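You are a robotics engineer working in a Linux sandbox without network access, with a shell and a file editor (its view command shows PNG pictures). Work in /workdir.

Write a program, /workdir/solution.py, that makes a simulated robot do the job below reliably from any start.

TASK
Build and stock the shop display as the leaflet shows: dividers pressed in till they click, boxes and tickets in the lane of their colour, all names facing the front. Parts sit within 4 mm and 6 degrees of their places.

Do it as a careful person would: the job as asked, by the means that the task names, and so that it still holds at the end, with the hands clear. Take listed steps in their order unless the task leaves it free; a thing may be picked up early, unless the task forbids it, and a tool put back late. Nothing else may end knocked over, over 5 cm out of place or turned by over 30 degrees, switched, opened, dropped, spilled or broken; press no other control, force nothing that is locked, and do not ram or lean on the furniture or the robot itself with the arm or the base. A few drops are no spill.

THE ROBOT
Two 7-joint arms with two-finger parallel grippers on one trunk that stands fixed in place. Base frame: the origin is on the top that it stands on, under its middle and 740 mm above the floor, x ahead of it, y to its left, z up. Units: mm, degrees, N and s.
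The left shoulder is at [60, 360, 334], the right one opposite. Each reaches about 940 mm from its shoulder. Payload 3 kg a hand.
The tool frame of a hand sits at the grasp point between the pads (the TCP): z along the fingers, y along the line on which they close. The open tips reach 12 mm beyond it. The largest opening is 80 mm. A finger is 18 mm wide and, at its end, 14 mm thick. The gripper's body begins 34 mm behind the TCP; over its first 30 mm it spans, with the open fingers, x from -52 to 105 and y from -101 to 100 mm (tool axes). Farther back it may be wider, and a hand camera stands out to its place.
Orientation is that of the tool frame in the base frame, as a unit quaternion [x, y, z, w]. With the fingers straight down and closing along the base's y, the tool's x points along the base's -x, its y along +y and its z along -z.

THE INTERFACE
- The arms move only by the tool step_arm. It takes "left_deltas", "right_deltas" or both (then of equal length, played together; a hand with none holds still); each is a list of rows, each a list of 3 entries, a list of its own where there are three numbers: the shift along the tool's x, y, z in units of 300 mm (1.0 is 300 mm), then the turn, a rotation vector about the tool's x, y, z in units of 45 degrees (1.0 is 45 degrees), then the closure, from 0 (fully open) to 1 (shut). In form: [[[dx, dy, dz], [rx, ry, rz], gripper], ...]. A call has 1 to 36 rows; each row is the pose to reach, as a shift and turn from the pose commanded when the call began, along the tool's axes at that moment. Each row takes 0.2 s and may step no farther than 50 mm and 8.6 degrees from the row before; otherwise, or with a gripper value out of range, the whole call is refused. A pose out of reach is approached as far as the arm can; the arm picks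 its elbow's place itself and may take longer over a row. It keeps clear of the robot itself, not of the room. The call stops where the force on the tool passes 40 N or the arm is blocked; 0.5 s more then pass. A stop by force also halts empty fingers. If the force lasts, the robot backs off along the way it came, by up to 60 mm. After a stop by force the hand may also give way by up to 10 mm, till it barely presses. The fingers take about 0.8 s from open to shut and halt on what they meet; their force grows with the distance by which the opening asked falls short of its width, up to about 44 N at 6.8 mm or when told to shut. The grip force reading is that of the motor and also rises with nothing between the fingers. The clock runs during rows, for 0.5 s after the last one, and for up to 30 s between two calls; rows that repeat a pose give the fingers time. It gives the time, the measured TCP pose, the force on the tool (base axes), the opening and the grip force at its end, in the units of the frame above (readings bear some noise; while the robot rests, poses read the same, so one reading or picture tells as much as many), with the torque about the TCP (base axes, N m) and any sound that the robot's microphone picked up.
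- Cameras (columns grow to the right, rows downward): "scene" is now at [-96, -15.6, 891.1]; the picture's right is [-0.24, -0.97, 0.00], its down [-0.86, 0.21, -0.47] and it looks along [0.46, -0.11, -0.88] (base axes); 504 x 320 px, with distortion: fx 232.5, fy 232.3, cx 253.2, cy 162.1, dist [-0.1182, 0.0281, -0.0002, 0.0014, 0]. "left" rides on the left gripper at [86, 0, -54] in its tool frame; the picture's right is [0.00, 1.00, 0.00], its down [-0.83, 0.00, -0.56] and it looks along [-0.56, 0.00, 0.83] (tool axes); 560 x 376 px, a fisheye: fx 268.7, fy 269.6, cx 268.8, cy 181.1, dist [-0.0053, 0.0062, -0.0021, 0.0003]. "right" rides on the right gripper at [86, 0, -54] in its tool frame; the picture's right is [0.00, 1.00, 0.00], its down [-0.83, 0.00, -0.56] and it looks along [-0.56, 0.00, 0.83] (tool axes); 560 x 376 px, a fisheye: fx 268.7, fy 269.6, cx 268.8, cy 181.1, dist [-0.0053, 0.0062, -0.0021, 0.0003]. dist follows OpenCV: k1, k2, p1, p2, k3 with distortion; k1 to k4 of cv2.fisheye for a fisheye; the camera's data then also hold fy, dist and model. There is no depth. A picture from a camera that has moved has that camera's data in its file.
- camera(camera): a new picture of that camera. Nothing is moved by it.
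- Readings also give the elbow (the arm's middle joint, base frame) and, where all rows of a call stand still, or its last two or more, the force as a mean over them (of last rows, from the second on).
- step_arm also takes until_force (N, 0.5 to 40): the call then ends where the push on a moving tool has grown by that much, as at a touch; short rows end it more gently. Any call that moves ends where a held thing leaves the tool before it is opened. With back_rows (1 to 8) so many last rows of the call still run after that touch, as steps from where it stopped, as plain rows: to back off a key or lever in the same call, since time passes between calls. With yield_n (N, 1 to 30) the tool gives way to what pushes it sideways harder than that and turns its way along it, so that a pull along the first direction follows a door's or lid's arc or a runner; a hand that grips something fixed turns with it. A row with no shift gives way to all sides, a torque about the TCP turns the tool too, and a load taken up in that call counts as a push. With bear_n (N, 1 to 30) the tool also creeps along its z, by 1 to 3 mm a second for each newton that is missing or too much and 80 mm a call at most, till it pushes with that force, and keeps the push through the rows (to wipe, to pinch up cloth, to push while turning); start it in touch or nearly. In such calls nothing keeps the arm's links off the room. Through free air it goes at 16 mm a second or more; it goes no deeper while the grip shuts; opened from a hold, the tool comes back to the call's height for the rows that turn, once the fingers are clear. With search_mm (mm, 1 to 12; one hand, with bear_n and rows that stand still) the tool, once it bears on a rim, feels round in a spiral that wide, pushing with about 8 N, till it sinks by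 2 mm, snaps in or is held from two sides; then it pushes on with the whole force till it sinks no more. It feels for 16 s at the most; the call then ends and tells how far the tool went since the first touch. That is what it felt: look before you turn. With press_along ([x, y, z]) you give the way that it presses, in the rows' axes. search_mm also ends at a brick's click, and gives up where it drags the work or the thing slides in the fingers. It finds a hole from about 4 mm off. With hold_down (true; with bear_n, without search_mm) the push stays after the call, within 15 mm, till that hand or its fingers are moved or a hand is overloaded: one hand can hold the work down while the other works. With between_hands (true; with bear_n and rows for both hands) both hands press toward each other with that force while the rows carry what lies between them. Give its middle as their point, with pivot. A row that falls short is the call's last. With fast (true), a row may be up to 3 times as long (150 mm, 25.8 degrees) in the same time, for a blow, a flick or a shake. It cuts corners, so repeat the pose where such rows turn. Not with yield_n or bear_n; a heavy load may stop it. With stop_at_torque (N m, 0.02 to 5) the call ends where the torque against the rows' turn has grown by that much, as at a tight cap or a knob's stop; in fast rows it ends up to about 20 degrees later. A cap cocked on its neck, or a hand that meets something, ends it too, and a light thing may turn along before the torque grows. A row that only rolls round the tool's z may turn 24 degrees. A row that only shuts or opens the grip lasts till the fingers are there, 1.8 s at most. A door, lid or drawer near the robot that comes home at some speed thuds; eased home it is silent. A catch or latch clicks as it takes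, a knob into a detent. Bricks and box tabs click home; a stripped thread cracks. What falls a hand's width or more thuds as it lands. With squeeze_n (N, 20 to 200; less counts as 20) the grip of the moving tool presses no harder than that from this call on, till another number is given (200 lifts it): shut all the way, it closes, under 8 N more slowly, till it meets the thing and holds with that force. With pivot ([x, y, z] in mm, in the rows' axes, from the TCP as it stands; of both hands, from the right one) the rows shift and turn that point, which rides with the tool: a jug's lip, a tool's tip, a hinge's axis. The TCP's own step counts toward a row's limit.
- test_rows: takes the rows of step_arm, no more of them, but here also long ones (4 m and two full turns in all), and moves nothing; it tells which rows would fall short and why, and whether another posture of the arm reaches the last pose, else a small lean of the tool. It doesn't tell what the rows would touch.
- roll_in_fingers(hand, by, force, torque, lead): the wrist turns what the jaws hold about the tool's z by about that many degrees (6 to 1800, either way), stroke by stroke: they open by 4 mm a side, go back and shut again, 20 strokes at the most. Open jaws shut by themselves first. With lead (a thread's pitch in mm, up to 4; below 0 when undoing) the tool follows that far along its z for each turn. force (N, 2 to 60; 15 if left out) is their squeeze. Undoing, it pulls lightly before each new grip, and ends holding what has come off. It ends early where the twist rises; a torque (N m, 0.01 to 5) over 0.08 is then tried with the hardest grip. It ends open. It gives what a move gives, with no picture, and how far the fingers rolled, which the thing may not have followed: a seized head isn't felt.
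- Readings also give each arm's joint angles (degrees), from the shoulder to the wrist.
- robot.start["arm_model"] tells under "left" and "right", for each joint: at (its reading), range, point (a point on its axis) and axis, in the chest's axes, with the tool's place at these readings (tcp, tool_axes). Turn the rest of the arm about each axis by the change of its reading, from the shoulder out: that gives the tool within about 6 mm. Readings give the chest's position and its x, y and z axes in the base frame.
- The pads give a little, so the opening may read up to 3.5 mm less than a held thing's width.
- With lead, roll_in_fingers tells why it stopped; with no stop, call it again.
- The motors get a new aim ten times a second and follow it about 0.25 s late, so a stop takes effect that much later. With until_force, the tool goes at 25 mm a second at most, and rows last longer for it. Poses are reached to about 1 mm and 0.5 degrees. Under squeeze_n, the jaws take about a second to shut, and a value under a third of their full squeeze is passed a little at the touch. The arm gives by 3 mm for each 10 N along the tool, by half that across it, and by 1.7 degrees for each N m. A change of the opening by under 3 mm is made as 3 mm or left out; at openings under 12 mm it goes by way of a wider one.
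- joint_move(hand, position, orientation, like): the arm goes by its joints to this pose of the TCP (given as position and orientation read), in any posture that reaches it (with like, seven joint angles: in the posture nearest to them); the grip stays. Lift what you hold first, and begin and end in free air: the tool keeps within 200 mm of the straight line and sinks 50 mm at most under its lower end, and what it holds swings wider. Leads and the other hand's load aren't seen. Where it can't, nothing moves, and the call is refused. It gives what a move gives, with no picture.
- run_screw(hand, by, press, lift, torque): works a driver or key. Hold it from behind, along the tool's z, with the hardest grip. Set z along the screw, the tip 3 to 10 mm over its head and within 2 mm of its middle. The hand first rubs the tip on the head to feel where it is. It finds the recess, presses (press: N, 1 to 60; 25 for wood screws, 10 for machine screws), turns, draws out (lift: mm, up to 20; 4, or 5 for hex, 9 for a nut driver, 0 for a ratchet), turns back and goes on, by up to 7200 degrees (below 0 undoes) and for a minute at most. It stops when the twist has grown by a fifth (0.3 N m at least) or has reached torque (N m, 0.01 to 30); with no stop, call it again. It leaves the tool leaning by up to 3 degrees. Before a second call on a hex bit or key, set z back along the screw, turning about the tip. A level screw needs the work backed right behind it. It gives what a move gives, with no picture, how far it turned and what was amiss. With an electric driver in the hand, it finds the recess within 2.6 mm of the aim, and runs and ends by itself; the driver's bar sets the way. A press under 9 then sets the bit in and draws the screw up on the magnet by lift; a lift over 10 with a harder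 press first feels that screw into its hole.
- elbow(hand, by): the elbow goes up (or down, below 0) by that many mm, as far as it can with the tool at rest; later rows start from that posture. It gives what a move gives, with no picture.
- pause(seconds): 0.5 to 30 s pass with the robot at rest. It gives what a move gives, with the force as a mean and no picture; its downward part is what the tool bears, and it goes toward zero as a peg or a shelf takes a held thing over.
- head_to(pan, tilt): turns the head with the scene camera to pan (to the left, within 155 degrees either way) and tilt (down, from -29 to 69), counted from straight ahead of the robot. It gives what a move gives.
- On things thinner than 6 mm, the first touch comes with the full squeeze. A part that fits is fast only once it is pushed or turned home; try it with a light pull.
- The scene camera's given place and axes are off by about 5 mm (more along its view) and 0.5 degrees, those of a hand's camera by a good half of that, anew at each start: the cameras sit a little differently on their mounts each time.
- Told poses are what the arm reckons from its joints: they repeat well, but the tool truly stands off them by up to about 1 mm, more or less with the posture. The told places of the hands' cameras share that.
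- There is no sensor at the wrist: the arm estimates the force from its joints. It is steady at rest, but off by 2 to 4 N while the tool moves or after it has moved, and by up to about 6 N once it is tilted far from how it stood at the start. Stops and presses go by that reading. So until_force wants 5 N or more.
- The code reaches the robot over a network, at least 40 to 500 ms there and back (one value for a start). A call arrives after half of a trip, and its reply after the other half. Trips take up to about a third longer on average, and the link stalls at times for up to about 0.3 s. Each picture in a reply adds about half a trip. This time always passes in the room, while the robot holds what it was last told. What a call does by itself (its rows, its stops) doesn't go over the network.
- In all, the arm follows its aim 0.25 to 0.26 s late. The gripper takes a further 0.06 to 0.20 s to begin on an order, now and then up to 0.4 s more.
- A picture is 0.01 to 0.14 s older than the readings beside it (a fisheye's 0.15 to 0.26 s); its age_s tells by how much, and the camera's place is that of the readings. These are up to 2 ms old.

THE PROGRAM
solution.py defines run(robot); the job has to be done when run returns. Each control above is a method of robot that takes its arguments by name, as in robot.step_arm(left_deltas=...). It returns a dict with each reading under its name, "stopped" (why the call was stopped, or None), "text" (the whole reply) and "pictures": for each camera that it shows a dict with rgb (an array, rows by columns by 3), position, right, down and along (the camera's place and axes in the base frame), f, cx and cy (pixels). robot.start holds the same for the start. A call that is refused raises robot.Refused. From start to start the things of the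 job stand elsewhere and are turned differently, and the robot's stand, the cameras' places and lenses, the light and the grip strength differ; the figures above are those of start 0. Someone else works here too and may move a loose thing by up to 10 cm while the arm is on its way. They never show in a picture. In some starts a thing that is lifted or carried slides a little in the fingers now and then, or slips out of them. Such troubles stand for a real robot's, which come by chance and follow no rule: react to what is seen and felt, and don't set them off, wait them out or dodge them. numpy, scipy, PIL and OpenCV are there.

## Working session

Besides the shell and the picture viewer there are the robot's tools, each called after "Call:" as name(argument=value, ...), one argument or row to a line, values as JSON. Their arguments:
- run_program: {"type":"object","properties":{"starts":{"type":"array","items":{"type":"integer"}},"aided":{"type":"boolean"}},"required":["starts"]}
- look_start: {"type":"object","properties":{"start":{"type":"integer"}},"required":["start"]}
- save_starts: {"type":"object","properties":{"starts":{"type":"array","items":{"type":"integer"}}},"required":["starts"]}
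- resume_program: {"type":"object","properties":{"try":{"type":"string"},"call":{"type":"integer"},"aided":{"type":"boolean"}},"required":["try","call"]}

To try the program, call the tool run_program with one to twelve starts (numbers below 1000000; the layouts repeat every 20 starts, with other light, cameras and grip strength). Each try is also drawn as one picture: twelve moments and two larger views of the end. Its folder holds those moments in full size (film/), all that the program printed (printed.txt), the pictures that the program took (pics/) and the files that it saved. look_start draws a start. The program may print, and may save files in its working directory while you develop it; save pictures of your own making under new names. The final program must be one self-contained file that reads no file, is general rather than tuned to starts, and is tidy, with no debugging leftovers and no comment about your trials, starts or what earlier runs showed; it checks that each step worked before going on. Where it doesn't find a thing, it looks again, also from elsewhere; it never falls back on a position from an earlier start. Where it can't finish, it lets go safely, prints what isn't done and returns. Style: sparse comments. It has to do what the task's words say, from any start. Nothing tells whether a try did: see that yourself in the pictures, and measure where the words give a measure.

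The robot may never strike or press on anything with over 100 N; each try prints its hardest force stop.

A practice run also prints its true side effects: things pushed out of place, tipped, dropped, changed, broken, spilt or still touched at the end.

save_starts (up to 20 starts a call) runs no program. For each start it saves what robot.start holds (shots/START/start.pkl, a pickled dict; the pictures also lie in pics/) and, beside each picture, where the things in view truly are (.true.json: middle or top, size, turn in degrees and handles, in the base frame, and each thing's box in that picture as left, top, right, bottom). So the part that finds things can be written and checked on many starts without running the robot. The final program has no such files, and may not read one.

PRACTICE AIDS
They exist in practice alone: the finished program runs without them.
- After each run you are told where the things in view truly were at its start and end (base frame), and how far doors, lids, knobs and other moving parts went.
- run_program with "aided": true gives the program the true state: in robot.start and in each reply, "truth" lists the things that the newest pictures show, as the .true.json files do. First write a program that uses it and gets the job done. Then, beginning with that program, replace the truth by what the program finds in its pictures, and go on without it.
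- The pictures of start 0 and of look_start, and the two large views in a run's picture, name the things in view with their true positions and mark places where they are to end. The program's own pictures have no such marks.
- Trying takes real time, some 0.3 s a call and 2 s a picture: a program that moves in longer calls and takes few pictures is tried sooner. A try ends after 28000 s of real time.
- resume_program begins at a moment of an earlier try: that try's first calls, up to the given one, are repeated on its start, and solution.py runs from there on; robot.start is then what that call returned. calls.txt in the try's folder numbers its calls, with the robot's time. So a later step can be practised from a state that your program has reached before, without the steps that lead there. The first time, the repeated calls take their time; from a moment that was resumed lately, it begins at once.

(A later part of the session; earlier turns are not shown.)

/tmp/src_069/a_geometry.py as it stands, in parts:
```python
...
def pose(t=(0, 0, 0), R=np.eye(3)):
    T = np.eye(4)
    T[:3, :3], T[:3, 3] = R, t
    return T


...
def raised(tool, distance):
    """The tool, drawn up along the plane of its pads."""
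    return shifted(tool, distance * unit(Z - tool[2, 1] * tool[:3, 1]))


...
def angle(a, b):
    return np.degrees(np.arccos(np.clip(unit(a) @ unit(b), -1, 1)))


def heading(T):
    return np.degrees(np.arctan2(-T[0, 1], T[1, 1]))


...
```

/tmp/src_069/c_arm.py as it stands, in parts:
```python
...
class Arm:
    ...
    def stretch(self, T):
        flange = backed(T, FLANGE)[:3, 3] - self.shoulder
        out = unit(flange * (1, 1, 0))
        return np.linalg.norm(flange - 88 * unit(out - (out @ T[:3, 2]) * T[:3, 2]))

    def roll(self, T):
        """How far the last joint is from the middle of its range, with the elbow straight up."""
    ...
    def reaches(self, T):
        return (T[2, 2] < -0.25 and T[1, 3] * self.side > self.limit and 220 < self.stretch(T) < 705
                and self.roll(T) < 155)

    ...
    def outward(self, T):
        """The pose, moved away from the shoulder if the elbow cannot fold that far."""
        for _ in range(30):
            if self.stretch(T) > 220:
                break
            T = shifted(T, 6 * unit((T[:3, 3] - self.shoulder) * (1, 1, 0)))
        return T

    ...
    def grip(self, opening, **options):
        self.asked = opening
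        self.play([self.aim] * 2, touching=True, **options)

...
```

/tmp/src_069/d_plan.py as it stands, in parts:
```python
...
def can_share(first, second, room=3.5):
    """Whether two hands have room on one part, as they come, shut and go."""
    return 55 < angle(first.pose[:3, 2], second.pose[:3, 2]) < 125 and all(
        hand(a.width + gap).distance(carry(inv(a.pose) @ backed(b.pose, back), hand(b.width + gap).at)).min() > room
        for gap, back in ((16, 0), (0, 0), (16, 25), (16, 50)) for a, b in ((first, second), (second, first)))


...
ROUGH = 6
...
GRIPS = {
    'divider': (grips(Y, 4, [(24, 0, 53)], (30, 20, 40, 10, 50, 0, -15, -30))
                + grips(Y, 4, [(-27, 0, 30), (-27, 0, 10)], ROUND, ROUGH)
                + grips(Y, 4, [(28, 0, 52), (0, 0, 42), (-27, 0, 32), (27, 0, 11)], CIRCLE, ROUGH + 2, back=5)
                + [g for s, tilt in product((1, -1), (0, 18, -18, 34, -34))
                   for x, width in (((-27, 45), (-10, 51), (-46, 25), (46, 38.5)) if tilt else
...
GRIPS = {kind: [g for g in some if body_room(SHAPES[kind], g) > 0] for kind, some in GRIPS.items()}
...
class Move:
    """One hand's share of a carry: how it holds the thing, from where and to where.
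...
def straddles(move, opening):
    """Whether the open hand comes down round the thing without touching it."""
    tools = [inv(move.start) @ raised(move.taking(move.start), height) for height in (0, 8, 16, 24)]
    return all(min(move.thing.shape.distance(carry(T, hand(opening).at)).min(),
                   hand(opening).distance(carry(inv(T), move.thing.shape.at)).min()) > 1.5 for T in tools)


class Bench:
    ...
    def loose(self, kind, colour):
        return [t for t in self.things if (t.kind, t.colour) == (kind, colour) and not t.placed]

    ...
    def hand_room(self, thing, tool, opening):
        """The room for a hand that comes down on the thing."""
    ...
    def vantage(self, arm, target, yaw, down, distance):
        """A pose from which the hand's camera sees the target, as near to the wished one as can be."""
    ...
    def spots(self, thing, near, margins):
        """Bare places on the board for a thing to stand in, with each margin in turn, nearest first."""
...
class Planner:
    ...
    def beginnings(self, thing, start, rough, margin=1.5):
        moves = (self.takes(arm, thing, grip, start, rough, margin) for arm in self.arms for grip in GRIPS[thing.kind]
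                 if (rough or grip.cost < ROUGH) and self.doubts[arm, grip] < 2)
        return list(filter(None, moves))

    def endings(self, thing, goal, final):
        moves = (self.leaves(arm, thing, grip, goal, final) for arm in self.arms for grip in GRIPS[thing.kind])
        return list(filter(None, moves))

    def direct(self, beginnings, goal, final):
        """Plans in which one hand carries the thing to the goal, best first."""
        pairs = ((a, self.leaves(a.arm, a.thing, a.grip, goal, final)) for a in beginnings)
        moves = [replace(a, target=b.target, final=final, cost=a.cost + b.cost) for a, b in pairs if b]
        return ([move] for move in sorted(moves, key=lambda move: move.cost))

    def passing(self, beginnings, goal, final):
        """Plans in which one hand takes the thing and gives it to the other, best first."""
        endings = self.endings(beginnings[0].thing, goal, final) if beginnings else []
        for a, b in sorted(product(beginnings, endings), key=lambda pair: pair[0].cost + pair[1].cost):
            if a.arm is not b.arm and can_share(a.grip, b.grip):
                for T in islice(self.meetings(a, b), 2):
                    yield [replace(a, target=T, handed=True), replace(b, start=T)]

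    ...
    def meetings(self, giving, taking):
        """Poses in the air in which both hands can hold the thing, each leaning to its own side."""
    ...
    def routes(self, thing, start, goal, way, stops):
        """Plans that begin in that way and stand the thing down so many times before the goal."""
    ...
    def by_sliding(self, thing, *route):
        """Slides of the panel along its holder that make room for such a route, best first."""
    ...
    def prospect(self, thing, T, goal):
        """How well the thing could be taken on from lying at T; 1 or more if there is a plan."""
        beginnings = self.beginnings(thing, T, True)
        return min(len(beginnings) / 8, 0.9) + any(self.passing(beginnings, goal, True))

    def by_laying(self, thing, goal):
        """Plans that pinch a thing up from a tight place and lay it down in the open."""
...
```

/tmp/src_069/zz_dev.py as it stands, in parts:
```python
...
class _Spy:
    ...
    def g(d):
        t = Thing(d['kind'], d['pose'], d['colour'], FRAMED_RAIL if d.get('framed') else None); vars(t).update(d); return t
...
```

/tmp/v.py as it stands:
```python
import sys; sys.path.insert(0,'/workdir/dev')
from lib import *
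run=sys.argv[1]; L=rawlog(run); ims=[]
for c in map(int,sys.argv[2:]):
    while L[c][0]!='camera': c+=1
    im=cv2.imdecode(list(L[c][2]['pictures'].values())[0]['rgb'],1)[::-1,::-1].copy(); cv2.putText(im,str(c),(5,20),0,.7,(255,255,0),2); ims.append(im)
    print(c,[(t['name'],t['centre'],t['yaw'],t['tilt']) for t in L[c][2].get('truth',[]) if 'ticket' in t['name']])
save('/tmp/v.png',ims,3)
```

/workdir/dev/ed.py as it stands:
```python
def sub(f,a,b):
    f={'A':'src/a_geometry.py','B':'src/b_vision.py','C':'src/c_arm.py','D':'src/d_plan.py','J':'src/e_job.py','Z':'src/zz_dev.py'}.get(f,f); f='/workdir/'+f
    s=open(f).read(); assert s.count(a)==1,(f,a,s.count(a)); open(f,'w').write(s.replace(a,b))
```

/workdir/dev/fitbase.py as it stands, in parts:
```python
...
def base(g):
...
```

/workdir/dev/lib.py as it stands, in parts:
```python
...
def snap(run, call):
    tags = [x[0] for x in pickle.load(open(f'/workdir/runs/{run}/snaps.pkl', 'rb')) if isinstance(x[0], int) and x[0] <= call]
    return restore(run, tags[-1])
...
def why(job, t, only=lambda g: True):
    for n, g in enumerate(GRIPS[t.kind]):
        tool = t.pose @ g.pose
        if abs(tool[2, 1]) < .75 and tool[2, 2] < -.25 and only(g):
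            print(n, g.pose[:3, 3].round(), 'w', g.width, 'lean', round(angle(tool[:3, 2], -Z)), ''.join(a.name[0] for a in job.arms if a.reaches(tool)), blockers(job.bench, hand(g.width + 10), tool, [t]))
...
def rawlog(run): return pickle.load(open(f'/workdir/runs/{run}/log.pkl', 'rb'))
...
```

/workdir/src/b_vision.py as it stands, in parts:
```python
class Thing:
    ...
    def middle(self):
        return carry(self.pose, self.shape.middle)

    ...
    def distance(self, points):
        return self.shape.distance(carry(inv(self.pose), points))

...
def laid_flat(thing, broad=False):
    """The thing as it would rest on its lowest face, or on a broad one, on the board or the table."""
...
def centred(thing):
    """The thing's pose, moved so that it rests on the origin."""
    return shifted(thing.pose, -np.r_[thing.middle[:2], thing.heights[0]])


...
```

```bash
cd /workdir; awk '/DROPPED/{f=1} f' runs/069_start287/notes.txt | cut -c1-230 | head -30; echo; awk '/DROPPED purple/{f=1} f' runs/069_start289/notes.txt | grep -v "sweep" | cut -c1-230 | head -50
```

```text
[133] DROPPED divider [ 294.8 -357.6  150.2]
[133] TROUBLE the held thing left the tool
[147] stock [('panel', array([ 410., -411.,   86.]), 0, 0.92, 0.6), ('rail', array([ 339., -411.,   26.]), 0, 0.9, 0.54), ('divider', array([ 272., -386.,   26.]), -88, 0.96, 0.59)]
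[147] STEP ('divider', 'divider', (0, -81.0, 9)) 2
[159] front divider 0.5939064719226631 0.6310734317352688 0.9522093059833074 [-0.07  1.51  0.19] <err [ 0.  -1.4  0.4] yaw 2 tilt 90>
[163] plan [('divider', 'right', [-7.0, 12.0, 74.0], 0, [272.0, -302.0, 26.0])] 55
[166] pick divider right [-6.59 11.65 73.77] 0.0 [-0. 25.  0.] moved [-0.51  0.71 -0.79] [-0.12 -0.99 -0.64] 0.96 134 <err [-0.5 -0.7 -0.4] yaw 2 tilt 90>
[168] sweep divider [-0.18 51.   -0.08] [ 268.3 -426.9   39.1] [ 0.5 -1.4 -0.5] <err [-0.5 -0.7 -0.4] yaw 2 tilt 90>
[169] sweep divider [-0.18 51.   -0.08] [ 268.4 -426.9   39.2] [ 0.5 -1.4 -0.5] <err [-0.5 -0.7 -0.4] yaw 2 tilt 90>
[170] sweep divider [-0.18 51.   -0.08] [ 268.8 -398.2   39. ] [ 0.  -4.4  0.1] <err [ -5.5 -19.7   1.6] yaw -10 tilt 87>
[171] sweep divider [-0.18 51.   -0.08] [ 268.8 -398.6   40. ] [-0.5 -4.5  0.3] <err [ -5.5 -19.7   1.6] yaw -15 tilt 86>
[184] stock [('panel', array([ 410., -411.,   86.]), 0, 0.92, 0.6), ('rail', array([ 339., -411.,   26.]), 0, 0.9, 0.54), ('divider', array([ 272., -361.,   11.]), 92, 0.96, 0.63)]
[184] STEP ('divider', 'divider', (0, -81.0, 9)) 3
[184] front divider 0.6310734317352688 0.0 0.0 [0. 0. 0.] <err [ -4.6   5.  -13. ] yaw 166 tilt 86>
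[184] TROUBLE no hand can get at it
[186] WIDE [-50.9, -461.1, 624.1] [23.4, -38.0, -36.3, 167.8, -21.1, 57.0, -146.1]
[201] stock [('panel', array([ 410., -411.,   86.]), 0, 0.92, 0.6), ('rail', array([ 339., -411.,   26.]), 0, 0.9, 0.54), ('divider', array([ 272., -361.,   11.]), 92, 0.96, 0.63)]
[201] STEP ('divider', 'divider', (0, -81.0, 9)) 4
[201] TROUBLE no hand can get at it
[203] WIDE [-48.1, -458.0, 626.0] [23.0, -37.3, -35.4, 166.3, -19.9, 57.8, -146.8]
[218] stock [('panel', array([ 410., -411.,   86.]), 0, 0.92, 0.6), ('rail', array([ 339., -411.,   26.]), 0, 0.9, 0.54), ('divider', array([ 272., -361.,   11.]), 92, 0.96, 0.63)]
[218] STEP ('divider', 'divider', (0, -81.0, 9)) 5
[218] TROUBLE no hand can get at it
[220] WIDE [-49.9, -458.9, 625.1] [23.0, -37.6, -35.5, 166.5, -20.1, 58.0, -146.9]
[235] stock [('panel', array([ 410., -411.,   86.]), 0, 0.92, 0.6), ('rail', array([ 339., -411.,   26.]), 0, 0.9, 0.54), ('divider', array([ 272., -361.,   11.]), 92, 0.96, 0.63)]
[235] STEP ('divider', 'divider', (0, -81.0, 9)) 6
[235] TROUBLE no hand can get at it
[237] WIDE [-48.9, -456.9, 626.0] [22.6, -37.3, -35.1, 166.3, -19.8, 57.9, -147.3]
[252] stock [('panel', array([ 410., -411.,   86.]), 0, 0.92, 0.6), ('rail', array([ 339., -411.,   26.]), 0, 0.9, 0.54), ('divider', array([ 272., -361.,   11.]), 92, 0.96, 0.63)]
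[252] GAVE UP 0 too many attempts with the divider failed

[235] DROPPED purple box [334.4  67.1 169.3]
[235] TROUBLE the held thing left the tool
[251] stock [('teal box', array([437., 179.,  45.]), -10, 0.86, 0.37), ('orange ticket', array([253., 193.,  28.]), 0, 0.73, 0.88), ('purple box', array([209.,  -5.,  21.]), 36, 0.97, 0.45)]
[251] STEP ('box', 'orange', (-23, 0.0, 21)) 1
[258] plan [('orange box', 'left', [0.0, 0.0, 63.0], 26, [330.0, 9.0, 30.0])] 11
[261] pick orange box left [ 0.  0. 63.] -0.0 [  5.  15. -41.] moved [ 0.15 -0.62  0.1 ] [-0.02 -0.06 -0.72] 0.96 110 <err [-0.2 -0.1  0.1] yaw -1 tilt 0>
[264] grasp orange box left 26 25.3 [-1.1  0.8  0.5] <err [-0.2 -0.1  0.1] yaw -1 tilt 0>
[268] held orange box <err [-0.5  0.1 -0. ] yaw 0 tilt 1>
[268] hold orange box ([-0.2, -0.5, 0.0], [0.0, 0.0, -0.0], 0.83, 50) ([-0.2, -0.5, 0.0], [0.0, 0.0, -0.0], 0.83, 50)
[268] base [-0.44 -0.19 -0.07] [-0.1   0.12 -0.59] 0.81 263
[270] lower box True 0.2 [-0.8 -0.1  1.3] 
[273] confirm orange box [-2.16 -0.33  0.19] [-0.02 -0.   -0.2 ] 0.64 84 <err [-1.  -1.  -0.4] yaw -0 tilt 0>
[273] STEP ('box', 'teal', (-23, 54.0, 21)) 1
[278] plan [('teal box', 'left', [0.0, 0.0, 63.0], 26, [330.0, 63.0, 29.0])] 4
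[281] pick teal box left [ 0.  0. 63.] 0.0 [   0.   -0. -100.] moved [ 0.1   0.63 -0.16] [ 0.08  0.05 -0.88] 0.93 128 <err [-0.6 -0.   0.2] yaw -1 tilt 0>
[284] grasp teal box left 26 25.5 [1.6 1.4 1.4] <err [ 0.4 -0.   0.2] yaw 0 tilt 0>
[288] held teal box <err [-0.2  0.6  0.3] yaw -0 tilt 0>
[288] hold teal box ([0.3, -0.6, -0.5], [0.0, -0.0, -0.0], 0.79, 45) ([0.3, -0.6, -0.5], [0.0, -0.0, -0.0], 0.79, 45)
[288] base [-0.41 -1.34  0.08] [-0.07  0.1  -0.57] 0.85 175
[290] lower box True 0.8 [-0.2  0.4  0.2] 
[293] confirm teal box [-0.25 -1.38  0.33] [-0.03  0.11 -1.15] 0.74 97 <err [-0.9 -1.  -0.3] yaw -0 tilt 0>
[293] STEP ('box', 'purple', (-23, -54.0, 21)) 2
[308] front purple box 0.452570076658917 0.6028888591422296 0.9221381984680349 [-0.24 -0.14  0.05] <err [ 0.2 -0.7  0.3] yaw -1 tilt 81>
[315] plan [('purple box', 'left', [0.0, 0.0, 63.0], 26, [330.0, -45.0, 30.0])] 11
[318] pick purple box left [ 0.  0. 63.] -0.0 [ 10.  12. -76.] moved [-0.16  0.64  0.21] [-0.02 -0.04 -0.23] 0.96 109 <err [-0.3 -0.1  0.3] yaw -0 tilt 0>
[321] grasp purple box left 26 25.3 [0.3 0.9 0.9] <err [-0.3 -0.1  0.3] yaw 1 tilt 0>
[325] held purple box <err [-0.3  0.1  0.7] yaw -0 tilt 1>
[325] hold purple box ([-0.0, 0.0, -0.3], [1.0, 0.0, -0.0], 0.83, 48) ([-0.0, 0.0, -0.3], [1.0, 0.0, -0.0], 0.83, 48)
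[325] base [-0.12  0.2   0.1 ] [-0.08  0.12 -0.58] 0.85 203
[327] lower box True 0.5 [-0.8  0.3  0.6] 
[330] confirm purple box [-1.3   1.22  0.17] [-0.11 -0.03 -1.75] 0.78 71 <err [-0.3  0.6 -0.3] yaw -1 tilt 0>
[330] STEP ('box', 'orange', (20.3, 0.0, 44.5)) 1
[335] plan [('orange box', 'left', [0.0, 0.0, 63.0], 26, [373.0, 9.0, 53.0])] 5
[338] pick orange box left [ 0.  0. 63.] 0.0 [  0.   0. -90.] moved [-0.8   0.27  0.01] [-0.12 -0.08 -0.71] 0.96 127 <err [-0.1  0.2 -0. ] yaw -1 tilt 0>
[341] grasp orange box left 26 25.3 [-0.4 -0.2  1.8] <err [-0.1  0.2 -0. ] yaw 0 tilt 0>
[345] held orange box <err [0.1 0.3 0.2] yaw -0 tilt 1>
[345] hold orange box ([-0.1, -1.2, 0.1], [0.0, 0.0, 0.0], 0.78, 43) ([-0.1, -1.2, 0.1], [0.0, 0.0, 0.0], 0.78, 43)
[345] base [-0.48  0.4   0.03] [-0.08  0.09 -0.61] 0.88 203
[347] lower box True 0.6 [-0.9  0.3  1.8] 
[350] confirm orange box [-1.13  0.36  0.12] [-0.05 -0.04 -0.44] 0.56 100 <err [-0.6 -0.4 -1.1] yaw -1 tilt 0>
[350] STEP ('box', 'teal', (20.3, 54.0, 44.5)) 1
[357] plan [('teal box', 'right', [0.0, 0.0, 63.0], 26, [374.0, 63.0, 53.0])] 9
[360] pick teal box right [ 0.  0. 63.] -0.0 [-0. -0. 96.] moved [-0.23 -1.11  0.41] [-0.    0.07 -0.12] 0.96 127 <err [ 0.2 -0.4 -0.4] yaw -0 tilt 0>
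[363] grasp teal box right 26 25.5 [ 0.3 -0.2  1.2] <err [ 0.2 -0.4 -0.4] yaw -0 tilt 0>
[367] held teal box <err [ 0.   0.1 -0.3] yaw -0 tilt 0>
[367] hold teal box ([-0.3, 0.8, -0.3], [-0.0, 0.0, -0.0], 0.78, 43) ([-0.3, 0.8, -0.3], [-0.0, 0.0, -0.0], 0.78, 43)
[367] base [-0.76 -0.61  0.1 ] [-0.07  0.19 -0.37] 0.81 98
[369] lower box True 0.6 [ 0.  -1.2  0.9] 
[372] confirm teal box [-0.42 -1.04  0.12] [ 0.14 -0.01 -0.74] 0.88 70 <err [ 0.3  0.2 -1.2] yaw 0 tilt 0>
[372] STEP ('box', 'purple', (20.3, -54.0, 44.5)) 1
```

```bash
cd /workdir && awk '/^\[372\] STEP/{f=1} f' runs/069_start289/notes.txt | grep -E "plan|TROUBLE|GAVE" | cut -c1-200 | head -40; python - <<'P'
import sys; sys.path.insert(0,'/workdir/dev')
from lib import *
job=snap('069_start289',372); t=job.bench.loose('box','purple')[0]
print(t.pose.round(2), t.middle); why(job,t)
print()
job=snap('069_start287',147); t=job.bench.loose('divider','divider')[0]
print(t.pose.round(2), t.middle); why(job,t)
P
python /tmp/v.py 069_start287 150 155 166 175 179 183 >/dev/null
```

```text
[378] plan [('purple box', 'left', [2.0, -38.0, -30.0], 0, [191.0, -2.0, 16.0])] 300
[420] plan [('purple box', 'left', [-0.0, 33.0, -11.0], 0, [214.0, -11.0, 22.0])] 234
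[462] plan [('purple box', 'left', [-0.0, -35.0, -24.0], 0, [219.0, 12.0, 22.0])] 151
[502] plan [('purple box', 'left', [-0.0, -50.0, -3.0], 0, [216.0, 30.0, 22.0])] 178
[544] plan [('purple box', 'left', [-0.0, -52.0, 3.0], 0, [210.0, 44.0, 22.0])] 174
[586] plan [('purple box', 'left', [-0.0, -44.0, -18.0], 0, [214.0, 57.0, 22.0])] 192
[628] plan [('purple box', 'left', [-0.0, -51.0, 9.0], 0, [212.0, 75.0, 22.0])] 154
[665] plan [('purple box', 'right', [-18.0, 18.0, 93.0], 0, [190.0, 42.0, 22.0])] 152
[699] plan [('purple box', 'right', [-0.0, 4.0, -17.0], 0, [219.0, 56.0, 22.0])] 160
[734] plan [('purple box', 'left', [-0.0, -51.0, 15.0], 0, [211.0, 80.0, 22.0])] 168
[771] plan [('purple box', 'right', [-0.0, -52.0, 18.0], 0, [208.0, 94.0, 22.0])] 145
[812] plan [('purple box', 'right', [-0.0, -51.0, 21.0], 0, [207.0, 111.0, 22.0])] 140
[851] plan [('purple box', 'right', [-0.0, -51.0, 1.0], 0, [215.0, 124.0, 22.0])] 143
[890] plan [('purple box', 'right', [-18.0, -42.0, 67.0], 0, [187.0, 125.0, 22.0])] 139
[935] plan [('purple box', 'right', [-0.0, 16.0, -19.0], 0, [223.0, 114.0, 22.0])] 138
[969] plan [('purple box', 'left', [-3.0, -52.0, 46.0], 0, [205.0, 139.0, 22.0])] 117
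[1006] plan [('purple box', 'right', [-10.0, -8.0, 92.0], 0, [186.0, 131.0, 22.0])] 116
[1066] plan [('purple box', 'right', [-0.0, -19.0, -18.0], 0, [218.0, 147.0, 22.0])] 127
[1105] plan [('purple box', 'right', [-0.0, 21.0, 102.0], 0, [187.0, 134.0, 22.0])] 102
[1150] plan [('purple box', 'right', [-0.0, -9.0, 91.0], 0, [170.0, 136.0, 22.0])] 127
[1195] plan [('purple box', 'right', [-0.0, -0.0, -15.0], 0, [205.0, 144.0, 22.0])] 116
[1237] plan [('purple box', 'right', [-0.0, 49.0, 36.0], 0, [200.0, 118.0, 22.0])] 121
[1282] plan [('purple box', 'right', [-1.0, -51.0, 15.0], 0, [210.0, 148.0, 22.0])] 131
[1316] plan [('purple box', 'left', [-3.0, -48.0, 59.0], 0, [193.0, 160.0, 22.0])] 109
[1340] GAVE UP 3 too many attempts with the purple box failed
[[  0.2   -0.59   0.78 181.08]
 [ -0.01   0.8    0.6  -26.25]
 [ -0.98  -0.13   0.16  15.61]
 [  0.     0.     0.     1.  ]] [209.2   -4.66  21.26]
22 [ 0.  0. 63.] w 46 lean 66 lr ['board:-3', 'base:-22', 'teal box:-25', 'teal box:-35', 'orange box:-5', 'orange box:-15', 'purple box:-13', 'divider:-14', 'divider:-31', 'divider:-16', 'rail:-23', 'table:-12']
23 [ 0.  0. 63.] w 46 lean 66 lr ['board:-3', 'base:-22', 'teal box:-25', 'teal box:-35', 'orange box:-5', 'orange box:-15', 'purple box:-13', 'divider:-14', 'divider:-31', 'divider:-16', 'rail:-23', 'table:-56']
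26 [ 0.  0. 63.] w 46 lean 51 lr ['board:-2', 'base:-11', 'teal box:-20', 'teal box:-36', 'orange box:-3', 'orange box:-18', 'purple box:-15', 'divider:-8', 'divider:-2', 'divider:-8', 'rail:-10']
27 [ 0.  0. 63.] w 46 lean 51 lr ['board:-3', 'base:-10', 'teal box:-20', 'teal box:-36', 'orange box:-3', 'orange box:-18', 'purple box:-15', 'divider:-8', 'divider:-3', 'divider:-2', 'rail:-11', 'table:-32']
30 [ 0.  0. 63.] w 46 lean 37 lr ['board:-0', 'base:1', 'teal box:-15', 'orange box:-18', 'purple box:-17', 'divider:-5', 'rail:-2']
31 [ 0.  0. 63.] w 46 lean 37 lr ['board:-3', 'base:-14', 'teal box:-16', 'orange box:-18', 'purple box:-17', 'divider:-9', 'rail:-12', 'table:-4']
34 [ 0.  0. 63.] w 46 lean 22 lr ['board:0', 'orange box:0', 'purple box:-10']
35 [ 0.  0. 63.] w 46 lean 22 lr ['board:0', 'base:-2', 'teal box:-13', 'orange box:0', 'purple box:-10', 'divider:-12', 'rail:-18']
90 [-5.  0. 22.] w 46 lean 12  []
91 [-5.  0. 22.] w 46 lean 12 lr []
94 [-5.  0. 24.] w 46 lean 15 lr []
95 [-5.  0. 24.] w 46 lean 15 lr ['divider:3']
98 [-5.  0. 20.] w 46 lean 32  ['pole:-21']
99 [-5.  0. 20.] w 46 lean 32 lr ['pole:-21']
102 [-4.  0. 18.] w 46 lean 54  ['pole:-21', 'table:-41']
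103 [-4.  0. 18.] w 46 lean 54 lr ['pole:-21', 'table:-3']
110 [-5.  0. 12.] w 46 lean 12  []
111 [-5.  0. 12.] w 46 lean 12 lr []
114 [-5.  0. 14.] w 46 lean 15 lr []
115 [-5.  0. 14.] w 46 lean 15 lr []
118 [-5.  0. 10.] w 46 lean 32  ['pole:-22', 'table:2']
119 [-5.  0. 10.] w 46 lean 32 lr ['pole:-22']
122 [-4.  0.  8.] w 46 lean 54  ['pole:-21', 'table:-43']
123 [-4.  0.  8.] w 46 lean 54 lr ['pole:-21', 'table:-4']
130 [-5.  0. 34.] w 46 lean 12  []
131 [-5.  0. 34.] w 46 lean 12 lr []
134 [-5.  0. 36.] w 46 lean 15 lr []
135 [-5.  0. 36.] w 46 lean 15 lr ['teal box:3', 'rail:-2']
138 [-5.  0. 32.] w 46 lean 32  ['pole:-19']
139 [-5.  0. 32.] w 46 lean 32 lr ['pole:-19']
142 [-4.  0. 38.] w 46 lean 37 lr ['teal box:2', 'orange box:-3', 'purple box:-7']
143 [-4.  0. 38.] w 46 lean 37 lr ['board:-3', 'base:-12', 'teal box:-8', 'orange box:-3', 'purple box:-7', 'divider:-2', 'divider:0', 'rail:-14', 'table:-4']
146 [-4.  0. 30.] w 46 lean 54  ['pole:-24', 'table:-39']
147 [-4.  0. 30.] w 46 lean 54 lr ['pole:-24', 'table:-1']

[[   0.96    0.26   -0.    271.66]
 [  -0.01    0.01   -1.   -352.97]
 [  -0.26    0.96    0.01   25.97]
 [   0.      0.      0.      1.  ]] [ 271.55 -385.97   26.28]
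129 [-27.  12.  24.] w 48 lean 15  []
130 [-27.  12.  24.] w 48 lean 15  ['column:-10']
131 [-10.  12.  27.] w 54 lean 15  []
132 [-10.  12.  27.] w 54 lean 15  []
133 [-52.  12.  12.] w 25 lean 15  []
134 [-52.  12.  12.] w 25 lean 15  ['column:-33']
135 [52. 12. 19.] w 38 lean 15 r ['panel:-9', 'rail:-1']
136 [52. 12. 19.] w 38 lean 15 r ['panel:-9', 'rail:-1']
137 [-23.  14.  22.] w 45 lean 3  []
138 [-23.  14.  22.] w 45 lean 3  ['column:-24']
139 [-6. 14. 26.] w 51 lean 3  []
140 [-6. 14. 26.] w 51 lean 3  ['column:-8']
141 [-42.  14.  12.] w 25 lean 3  []
142 [-42.  14.  12.] w 25 lean 3  ['column:-42']
143 [50. 14. 19.] w 38 lean 3  ['panel:-0', 'rail:0']
144 [50. 14. 19.] w 38 lean 3  ['rail:0']
145 [-31.  14.  22.] w 45 lean 33 r ['rail:-6']
146 [-31.  14.  22.] w 45 lean 33 r []
147 [-14.  14.  26.] w 51 lean 33 r ['rail:0']
148 [-14.  14.  26.] w 51 lean 33 r []
149 [-50.  14.  12.] w 25 lean 33  ['rail:-7']
150 [-50.  14.  12.] w 25 lean 33  ['column:-5']
151 [42. 14. 19.] w 38 lean 33 r ['board:0', 'panel holder:-10', 'panel:-46', 'rail:2']
152 [42. 14. 19.] w 38 lean 33 r ['panel:-46', 'rail:2']
153 [-27.  15.  22.] w 45 lean 19  ['column:-32']
154 [-27.  15.  22.] w 45 lean 19  ['column:-46']
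155 [-10.  15.  26.] w 51 lean 19  ['column:-16']
156 [-10.  15.  26.] w 51 lean 19  ['column:-30']
157 [-46.  15.  12.] w 25 lean 19  ['column:-50']
158 [-46.  15.  12.] w 25 lean 19  ['column:-64']
159 [46. 15. 19.] w 38 lean 19  ['panel:-1', 'rail:2']
160 [-27.  15.  22.] w 45 lean 49 r ['board:-2', 'panel:-30', 'rail:-11', 'table:-6']
161 [-27.  15.  22.] w 45 lean 49 r ['panel:-30']
162 [-10.  15.  26.] w 51 lean 49 r ['board:-3', 'panel:-39', 'rail:1', 'table:-10']
163 [-10.  15.  26.] w 51 lean 49 r ['panel:-39', 'rail:-6']
164 [-46.  15.  12.] w 25 lean 49 r ['panel:-19']
165 [46. 15. 19.] w 38 lean 49 r ['board:-7', 'panel holder:-10', 'panel:-6', 'rail:-9', 'table:-25']
166 [46. 15. 19.] w 38 lean 49 r ['panel:-4', 'rail:-9']
```

View /tmp/v.png

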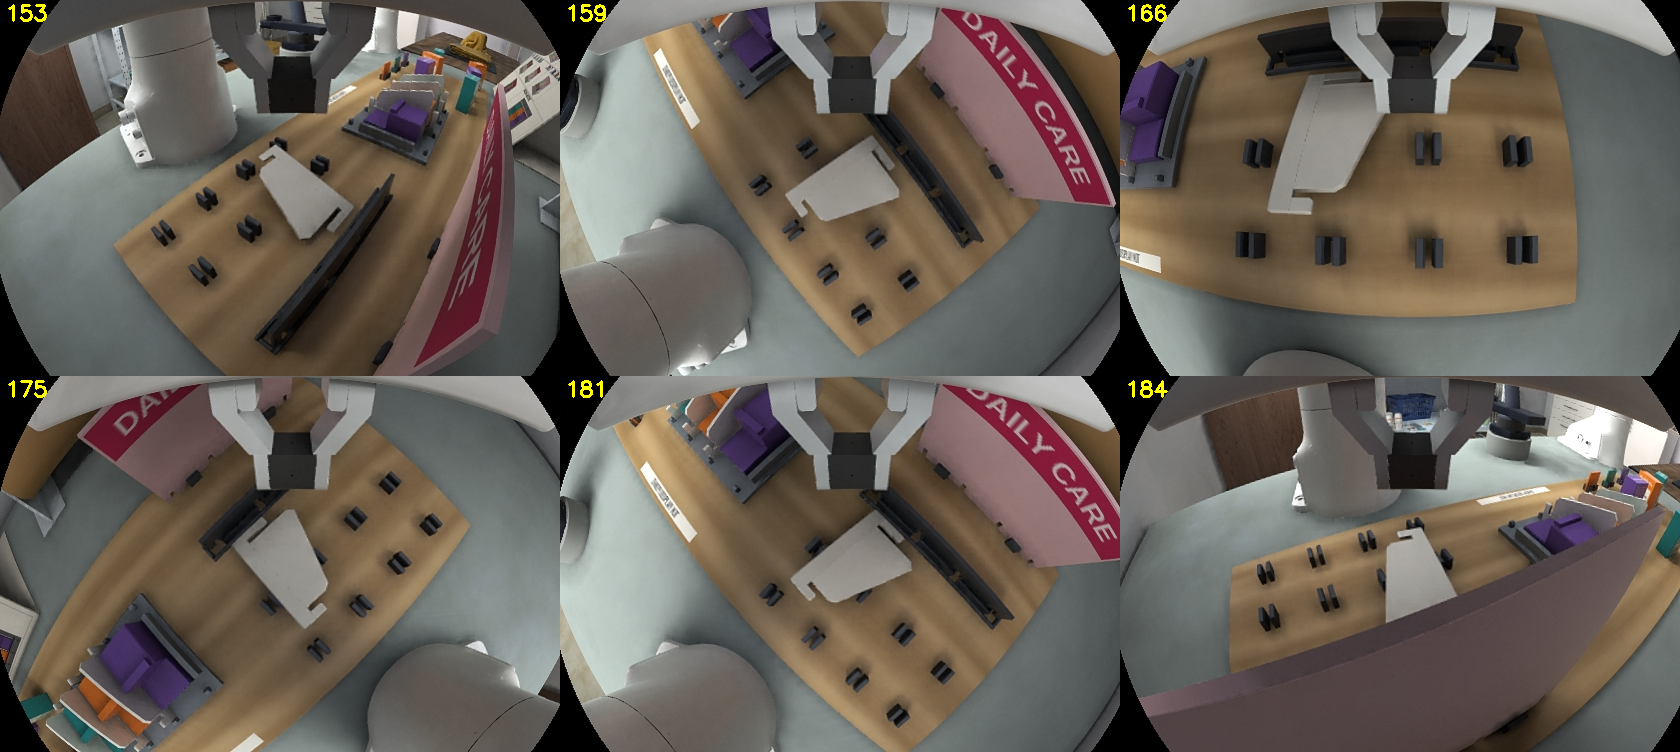

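```bash
cd /workdir && sed -n '/^\[372\] STEP/,/^\[378\] plan/p' runs/069_start289/notes.txt | cut -c1-200; python - <<'P'
import sys; sys.path.insert(0,'/workdir/dev')
from lib import *
job=snap('069_start289',372); t=job.bench.loose('box','purple')[0]; P=job.planner
goal=job.bench.base.pose@pose((20.3,-54,44.5))
B=P.beginnings(t,t.pose,True); G=GRIPS['box']
print([(b.arm.name,G.index(b.grip)) for b in B])
E=P.endings(t,goal,True); print([(b.arm.name,G.index(b.grip), b.grip.width, round(angle(b.grip.pose[:3,2],-Z))) for b in E])
for a in B:
    for b in E:
        if a.arm is not b.arm and can_share(a.grip,b.grip): print(G.index(a.grip),G.index(b.grip),len(list(P.meetings(a,b))))
t0=time.time(); print(len(list(islice(P.passing(B,goal,True),5))),time.time()-t0)
t0=time.time(); print(len(list(islice(P.routes(t,t.pose,goal,P.direct,1),5))),time.time()-t0)
t0=time.time(); print(len(list(islice(P.routes(t,t.pose,goal,P.passing,1),5))),time.time()-t0)
t0=time.time(); print(len(list(islice(P.routes(t,t.pose,goal,P.relaying,0),5))),time.time()-t0)
P
```

```text
[372] STEP ('box', 'purple', (20.3, -54.0, 44.5)) 1
[378] plan [('purple box', 'left', [2.0, -38.0, -30.0], 0, [191.0, -2.0, 16.0])] 300
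[('left', 91), ('left', 94), ('left', 95), ('left', 111), ('left', 114), ('left', 115), ('left', 131), ('left', 134), ('right', 91), ('right', 94), ('right', 95), ('right', 111), ('right', 114), ('right', 115), ('right', 131), ('right', 134)]
[]
0 0.178541898727417
0 3.021042823791504
0 71.76085829734802
0 1.5155458450317383
```

```bash
cd /workdir && python - <<'P'
import sys; sys.path.insert(0,'/workdir/dev')
from lib import *
job=snap('069_start289',372); t=job.bench.loose('box','purple')[0]; P=job.planner
goal=job.bench.base.pose@pose((20.3,-54,44.5))
print([(str(x),x.middle.round()) for x in job.bench.things if not x.placed])
t.pose=goal
why(job,t,lambda g:g.cost<ROUGH)
P
```

```text
[('teal ticket', array([253., 272.,  28.])), ('orange ticket', array([253., 193.,  28.])), ('purple ticket', array([253., 351.,  28.])), ('panel', array([ 459., -132.,   85.])), ('purple box', array([209.,  -5.,  21.]))]
0 [ 0.  0. 63.] w 26 lean 0 l ['purple box:3', 'panel:-14']
1 [ 0.  0. 63.] w 26 lean 0 r ['purple box:3', 'panel:-14']
2 [ 0.  0. 63.] w 26 lean 15 l ['purple box:1', 'panel:-16']
3 [ 0.  0. 63.] w 26 lean 15 r ['purple box:1', 'panel:-16']
4 [ 0.  0. 63.] w 26 lean 15 l ['purple box:1', 'panel:-13']
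5 [ 0.  0. 63.] w 26 lean 15 r ['purple box:1', 'panel:-13']
6 [ 0.  0. 63.] w 26 lean 30 l ['purple box:0', 'panel:-16']
7 [ 0.  0. 63.] w 26 lean 30 r ['purple box:0', 'panel:-16']
8 [ 0.  0. 63.] w 26 lean 30 l ['teal box:-10', 'purple box:0', 'panel:-5']
9 [ 0.  0. 63.] w 26 lean 30 r ['orange box:-3', 'purple box:0', 'panel:-5']
10 [ 0.  0. 63.] w 26 lean 45 l ['purple box:1', 'panel:-14']
11 [ 0.  0. 63.] w 26 lean 45 r ['purple box:1', 'panel:-14']
12 [ 0.  0. 63.] w 26 lean 45 l ['teal box:-10', 'orange box:-2', 'purple box:1', 'panel:2']
13 [ 0.  0. 63.] w 26 lean 45 r ['teal box:-1', 'orange box:-14', 'purple box:1', 'panel:2']
14 [ 0.  0. 63.] w 26 lean 60 l ['purple box:1', 'panel:-19']
15 [ 0.  0. 63.] w 26 lean 60 r ['purple box:1', 'panel:-19']
16 [ 0.  0. 63.] w 26 lean 60 l ['base:-8', 'teal box:-10', 'orange box:-9', 'purple box:1', 'divider:-6']
17 [ 0.  0. 63.] w 26 lean 60 r ['teal box:-13', 'teal box:3', 'orange box:-15', 'orange box:3', 'purple box:1']
18 [ 0.  0. 63.] w 46 lean 0 lr ['orange box:-11']
19 [ 0.  0. 63.] w 46 lean 0 lr ['orange box:-11', 'panel:-1']
20 [ 0.  0. 63.] w 46 lean 15 lr ['orange box:-10']
21 [ 0.  0. 63.] w 46 lean 15 lr ['orange box:-10', 'panel:-2']
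22 [ 0.  0. 63.] w 46 lean 15 lr ['orange box:-10']
23 [ 0.  0. 63.] w 46 lean 15 lr ['orange box:-10']
24 [ 0.  0. 63.] w 46 lean 30 lr ['orange box:-11', 'panel:-8']
25 [ 0.  0. 63.] w 46 lean 30 lr ['orange box:-11', 'panel:-10']
26 [ 0.  0. 63.] w 46 lean 30  ['orange box:-11']
27 [ 0.  0. 63.] w 46 lean 30 lr ['orange box:-11']
28 [ 0.  0. 63.] w 46 lean 45 lr ['orange box:-11', 'panel:-12']
29 [ 0.  0. 63.] w 46 lean 45 lr ['orange box:-11', 'panel:-7']
30 [ 0.  0. 63.] w 46 lean 45  ['orange box:-11']
31 [ 0.  0. 63.] w 46 lean 45 lr ['orange box:-11']
32 [ 0.  0. 63.] w 46 lean 60 lr ['orange box:-11', 'panel:-16']
33 [ 0.  0. 63.] w 46 lean 60 lr ['orange box:-11', 'panel:-16']
34 [ 0.  0. 63.] w 46 lean 60  ['orange box:-11']
35 [ 0.  0. 63.] w 46 lean 60 lr ['orange box:-11', 'purple box:-2']
```

```bash
cd /workdir && python - <<'P'
import sys; sys.path.insert(0,'dev')
from ed import sub
sub('D', '''    def by_sliding(self, thing, *route):
        """Slides of the panel along its holder that make room for such a route, best first."""
        moves = []
        for panel in [t for t in self.bench.loose('panel', 'panel') if t.upright and t.distance(thing.middle) < 190]:
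''', '''    def by_sliding(self, thing, goal, *route):
        """Slides of the panel along its holder that make room for such a route, best first."""
        moves, ends = [], [thing.middle, goal[:3, 3]]
        for panel in [t for t in self.bench.loose('panel', 'panel') if t.upright and t.distance(ends).min() < 190]:
''')
sub('D', "after = next(self.routes(thing, thing.pose, *route), None)", "after = next(self.routes(thing, thing.pose, goal, *route), None)")
P
sed -n '/^\[159\]/,/^\[163\] plan/p' runs/069_start287/notes.txt | cut -c1-200; python - <<'P'
import sys; sys.path.insert(0,'/workdir/dev')
from lib import *
job=snap('069_start287',147); t=job.bench.loose('divider','divider')[0]; P=job.planner
goal=job.bench.base.pose@pose((0,-81,9)); G=GRIPS['divider']
for m in (1.5,-0.5):
    B=P.beginnings(t,t.pose,True,m); print([(b.arm.name,G.index(b.grip)) for b in B])
for k in (146,148):
    g=G[k]; a=job.right; tool=t.pose@g.pose; mv=Move(a,t,g,0,0,t.pose)
    print(k,a.reaches(tool),a.reaches(a.outward(raised(tool,50))),a.stretch(tool),a.roll(tool),a.roll(a.outward(raised(tool,50))),[(job.bench.hand_room(t,tool,g.width+2*gap),straddles(mv,g.width+2*gap)) for gap in (10,5)])
E=P.endings(t,goal,True); print([(b.arm.name,G.index(b.grip)) for b in E])
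for k in (129,131,132,133,137,139,141):
    tool=t.pose@G[k].pose; print(k,round(job.right.stretch(tool)),round(job.right.roll(tool)))
t0=time.time(); print(len(list(islice(P.passing(B,goal,True),5))),time.time()-t0)
t0=time.time(); print(len(list(islice(P.by_laying(t,goal),5))),time.time()-t0)
P
```

```text
[159] front divider 0.5939064719226631 0.6310734317352688 0.9522093059833074 [-0.07  1.51  0.19] <err [ 0.  -1.4  0.4] yaw 2 tilt 90>
[163] plan [('divider', 'right', [-7.0, 12.0, 74.0], 0, [272.0, -302.0, 26.0])] 55
[('right', 146), ('right', 148)]
[('right', 146), ('right', 147), ('right', 148)]
146 True True 234.4825279676397 45.3338464445703 44.53772791510056 [(np.float64(9.650081135044372), True), (np.float64(9.70215331059102), True)]
148 True True 251.5889772894397 45.221700593496934 44.38969783720884 [(np.float64(4.0213332514868405), True), (np.float64(4.042726870352663), True)]
[('right', 0), ('right', 1), ('right', 2), ('right', 3), ('right', 6), ('right', 7)]
129 172 138
131 189 139
132 189 47
133 147 136
137 129 139
139 144 139
141 112 136
0 0.0705409049987793
0 2.279757499694824
```

```bash
cd /workdir && sed -n 160,163p runs/069_start287/calls.txt; python - <<'P'
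import sys; sys.path.insert(0,'/workdir/dev')
from lib import *
L=rawlog('069_start287')
for c in range(160,164): print(L[c][0], L[c][2].get('text','')[:150].replace('\n',' '))
job=snap('069_start287',147); t=job.bench.loose('divider','divider')[0]; P=job.planner
goal=job.bench.base.pose@pose((0,-81,9)); G=GRIPS['divider']
B=P.beginnings(t,t.pose,True)
for a in B:
    S=[k for k,g in enumerate(G) if not g.sink and can_share(a.grip,g,5)]
    S2=[k for k,g in enumerate(G) if not g.sink and can_share(a.grip,g)]
    print(G.index(a.grip),S,S2,[len(list(islice(P.meetings(a,Move(job.left,t,G[k],20,0)),1))) for k in S2])
for way,stops in ((P.relaying,0),(P.passing,1),(P.direct,1)):
    t0=time.time(); print(way.__name__,len(list(islice(P.routes(t,t.pose,goal,way,stops),5))),time.time()-t0)
rest=centred(laid_flat(t,True)); n=0
for spot in islice(job.bench.spots(t,t.middle,(45,25)),200):
    n+=1
    if n%12==0: print((spot@rest)[:3,3].round(), round(heading(spot)), len(list(P.direct(B,spot@rest,False))), P.prospect(t,spot@rest,goal))
print(n)
P
```

```text
160 358.5 s test_rows
161 362.6 s step_arm
162 365.3 s joint_move
163 365.7 s test_rows
test_rows every row is in reach
step_arm time: 362.6 left_position: [-244.0, 664.1, 319.7] left_orientation: [-0.706, 0.708, -0.001, 0.0] left_contact_force: [0.9, 0.4, 0.0] left_mean force: 
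joint_move time: 365.3 left_position: [-244.0, 664.1, 319.7] left_orientation: [-0.706, 0.708, -0.001, 0.0] left_contact_force: [0.9, 0.3, 0.1] left_moment: [0.0
test_rows every row is in reach
146 [42, 43, 44, 45, 48, 49] [42, 43, 44, 45, 48, 49, 77, 78] [1, 1, 1, 1, 1, 1, 1, 1]
148 [] [] []
relaying 0 0.529254674911499
passing 0 0.8319869041442871
direct 0 0.28783297538757324
[ 278. -324.   10.] -180 0 0.125
[ 411. -351.   10.] -90 0 0.0
[ 303. -294.   10.] -180 0 0.0
[ 435. -141.   10.] -90 0 0.0
52
```

```bash
cd /workdir && python - <<'P'
import sys; sys.path.insert(0,'/workdir/dev')
from lib import *
job=snap('069_start287',147); t=job.bench.loose('divider','divider')[0]; P=job.planner
goal=job.bench.base.pose@pose((0,-81,9)); G=GRIPS['divider']
for k in (0,2,6,42,44,48,77,146): print(k,G[k].pose[:3,3].round(),G[k].pose[:3,2].round(2),G[k].pose[:3,0].round(2))
for k in (42,43,44,45,48,49,77,78): print(k,[j for j,g in enumerate(G) if not g.sink and can_share(G[k],g)])
t0=time.time(); R=list(islice(P.routes(t,t.pose,goal,P.relaying,1),5)); print(len(R),time.time()-t0)
for r in R: print([(m.arm.name,G.index(m.grip),m.target[:3,3].round()) for m in r])
print([ (k, len([j for j,g in enumerate(G) if g.cost<ROUGH and can_share(G[k],g)])) for k in range(len(G)) if G[k].sink])
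P
```

```text
0 [24.  0. 53.] [-0.5   0.   -0.87] [-0.87  0.    0.5 ]
2 [24.  0. 53.] [-0.34  0.   -0.94] [-0.94  0.    0.34]
6 [24.  0. 53.] [-0.17  0.   -0.98] [-0.98  0.    0.17]
42 [33.  0. 52.] [-1.  0. -0.] [-0.  0.  1.]
44 [33.  0. 54.] [-0.93  0.   -0.37] [-0.37  0.    0.93]
48 [32.  0. 56.] [-0.71  0.   -0.71] [-0.71  0.    0.71]
77 [32.  0. 11.] [-1.  0. -0.] [-0.  0.  1.]
146 [-31.  14.  22.] [-0.31 -0.95  0.  ] [-0.95  0.31  0.  ]
42 [33, 34, 35, 52, 56, 62, 65, 66, 75, 76, 86, 87, 88, 89, 90]
43 [33, 34, 35, 52, 56, 57, 62, 65, 66, 76, 87, 88]
44 [20, 21, 28, 29, 32, 33, 56, 60, 62, 65, 73, 74, 75, 76, 85, 86, 89, 90]
45 [20, 21, 28, 29, 32, 33, 56, 60, 61, 62, 65, 73, 74, 75, 76, 86, 89, 90]
48 [18, 19, 20, 24, 25, 28, 29, 32, 33, 58, 60, 65, 69, 70, 73, 83, 84, 85, 86]
49 [18, 19, 20, 21, 24, 25, 28, 29, 32, 33, 58, 59, 60, 61, 65, 69, 70, 73, 74, 84, 85, 86]
77 [12, 14, 15, 33, 34, 35, 40, 41, 52, 56, 57, 62, 65, 66, 76]
78 [2, 6, 7, 10, 11, 12, 13, 14, 15, 34, 35, 36, 37, 38, 40, 41, 52, 53, 56, 57, 62, 63, 65, 66, 76]
0 2.3730344772338867
[(91, 10), (92, 10), (93, 4), (94, 4), (95, 12), (96, 12), (97, 0), (98, 0), (99, 0), (100, 0), (101, 0), (102, 0), (103, 8), (104, 8), (105, 0), (106, 0), (107, 12), (108, 12), (109, 4), (110, 4), (111, 14), (112, 14), (113, 0), (114, 0), (115, 0), (116, 0), (117, 0), (118, 0), (119, 0), (120, 0), (121, 0), (122, 12), (123, 12), (124, 12), (125, 12), (126, 14), (127, 14), (128, 0), (129, 10), (130, 10), (131, 4), (132, 4), (133, 12), (134, 12), (135, 0), (136, 0), (137, 12), (138, 12), (139, 4), (140, 4), (141, 14), (142, 14), (143, 0), (144, 0), (145, 0), (146, 0), (147, 0), (148, 0), (149, 8), (150, 8), (151, 0), (152, 0), (153, 12), (154, 12), (155, 12), (156, 12), (157, 14), (158, 14), (159, 0), (160, 0), (161, 0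), (162, 0), (163, 0), (164, 0), (165, 0), (166, 0)]
```

```bash
cd /workdir && python - <<'P'
import sys; sys.path.insert(0,'/workdir/dev')
from lib import *
job=snap('069_start287',184); t=job.bench.loose('divider','divider')[0]
print(t.pose.round(2),t.middle)
facing = t.pose[:3, :3] @ (-Y + 0.1 * Z); yaw=np.degrees(np.arctan2(facing[1], facing[0])); print(yaw)
for turn,down in ((15,55),(165,55),(-60,70),(90,60),(-120,60),(-90,60),(60,60)):
    T=job.bench.vantage(job.right,t.middle,yaw+turn,down,170); print(turn, None if T is None else (T[:3,3].round(), round(heading(T))))
P
```

```text
[[   1.     -0.     -0.01  272.87]
 [  -0.01   -0.     -1.   -328.04]
 [   0.      1.     -0.     11.  ]
 [   0.      0.      0.      1.  ]] [ 272.44 -361.04   11.  ]
-90.74662194516739
15 None
165 None
-60 None
90 (array([ 292., -361.,  133.]), -1)
-120 None
-90 None
60 (array([ 292., -365.,  133.]), -11)
```

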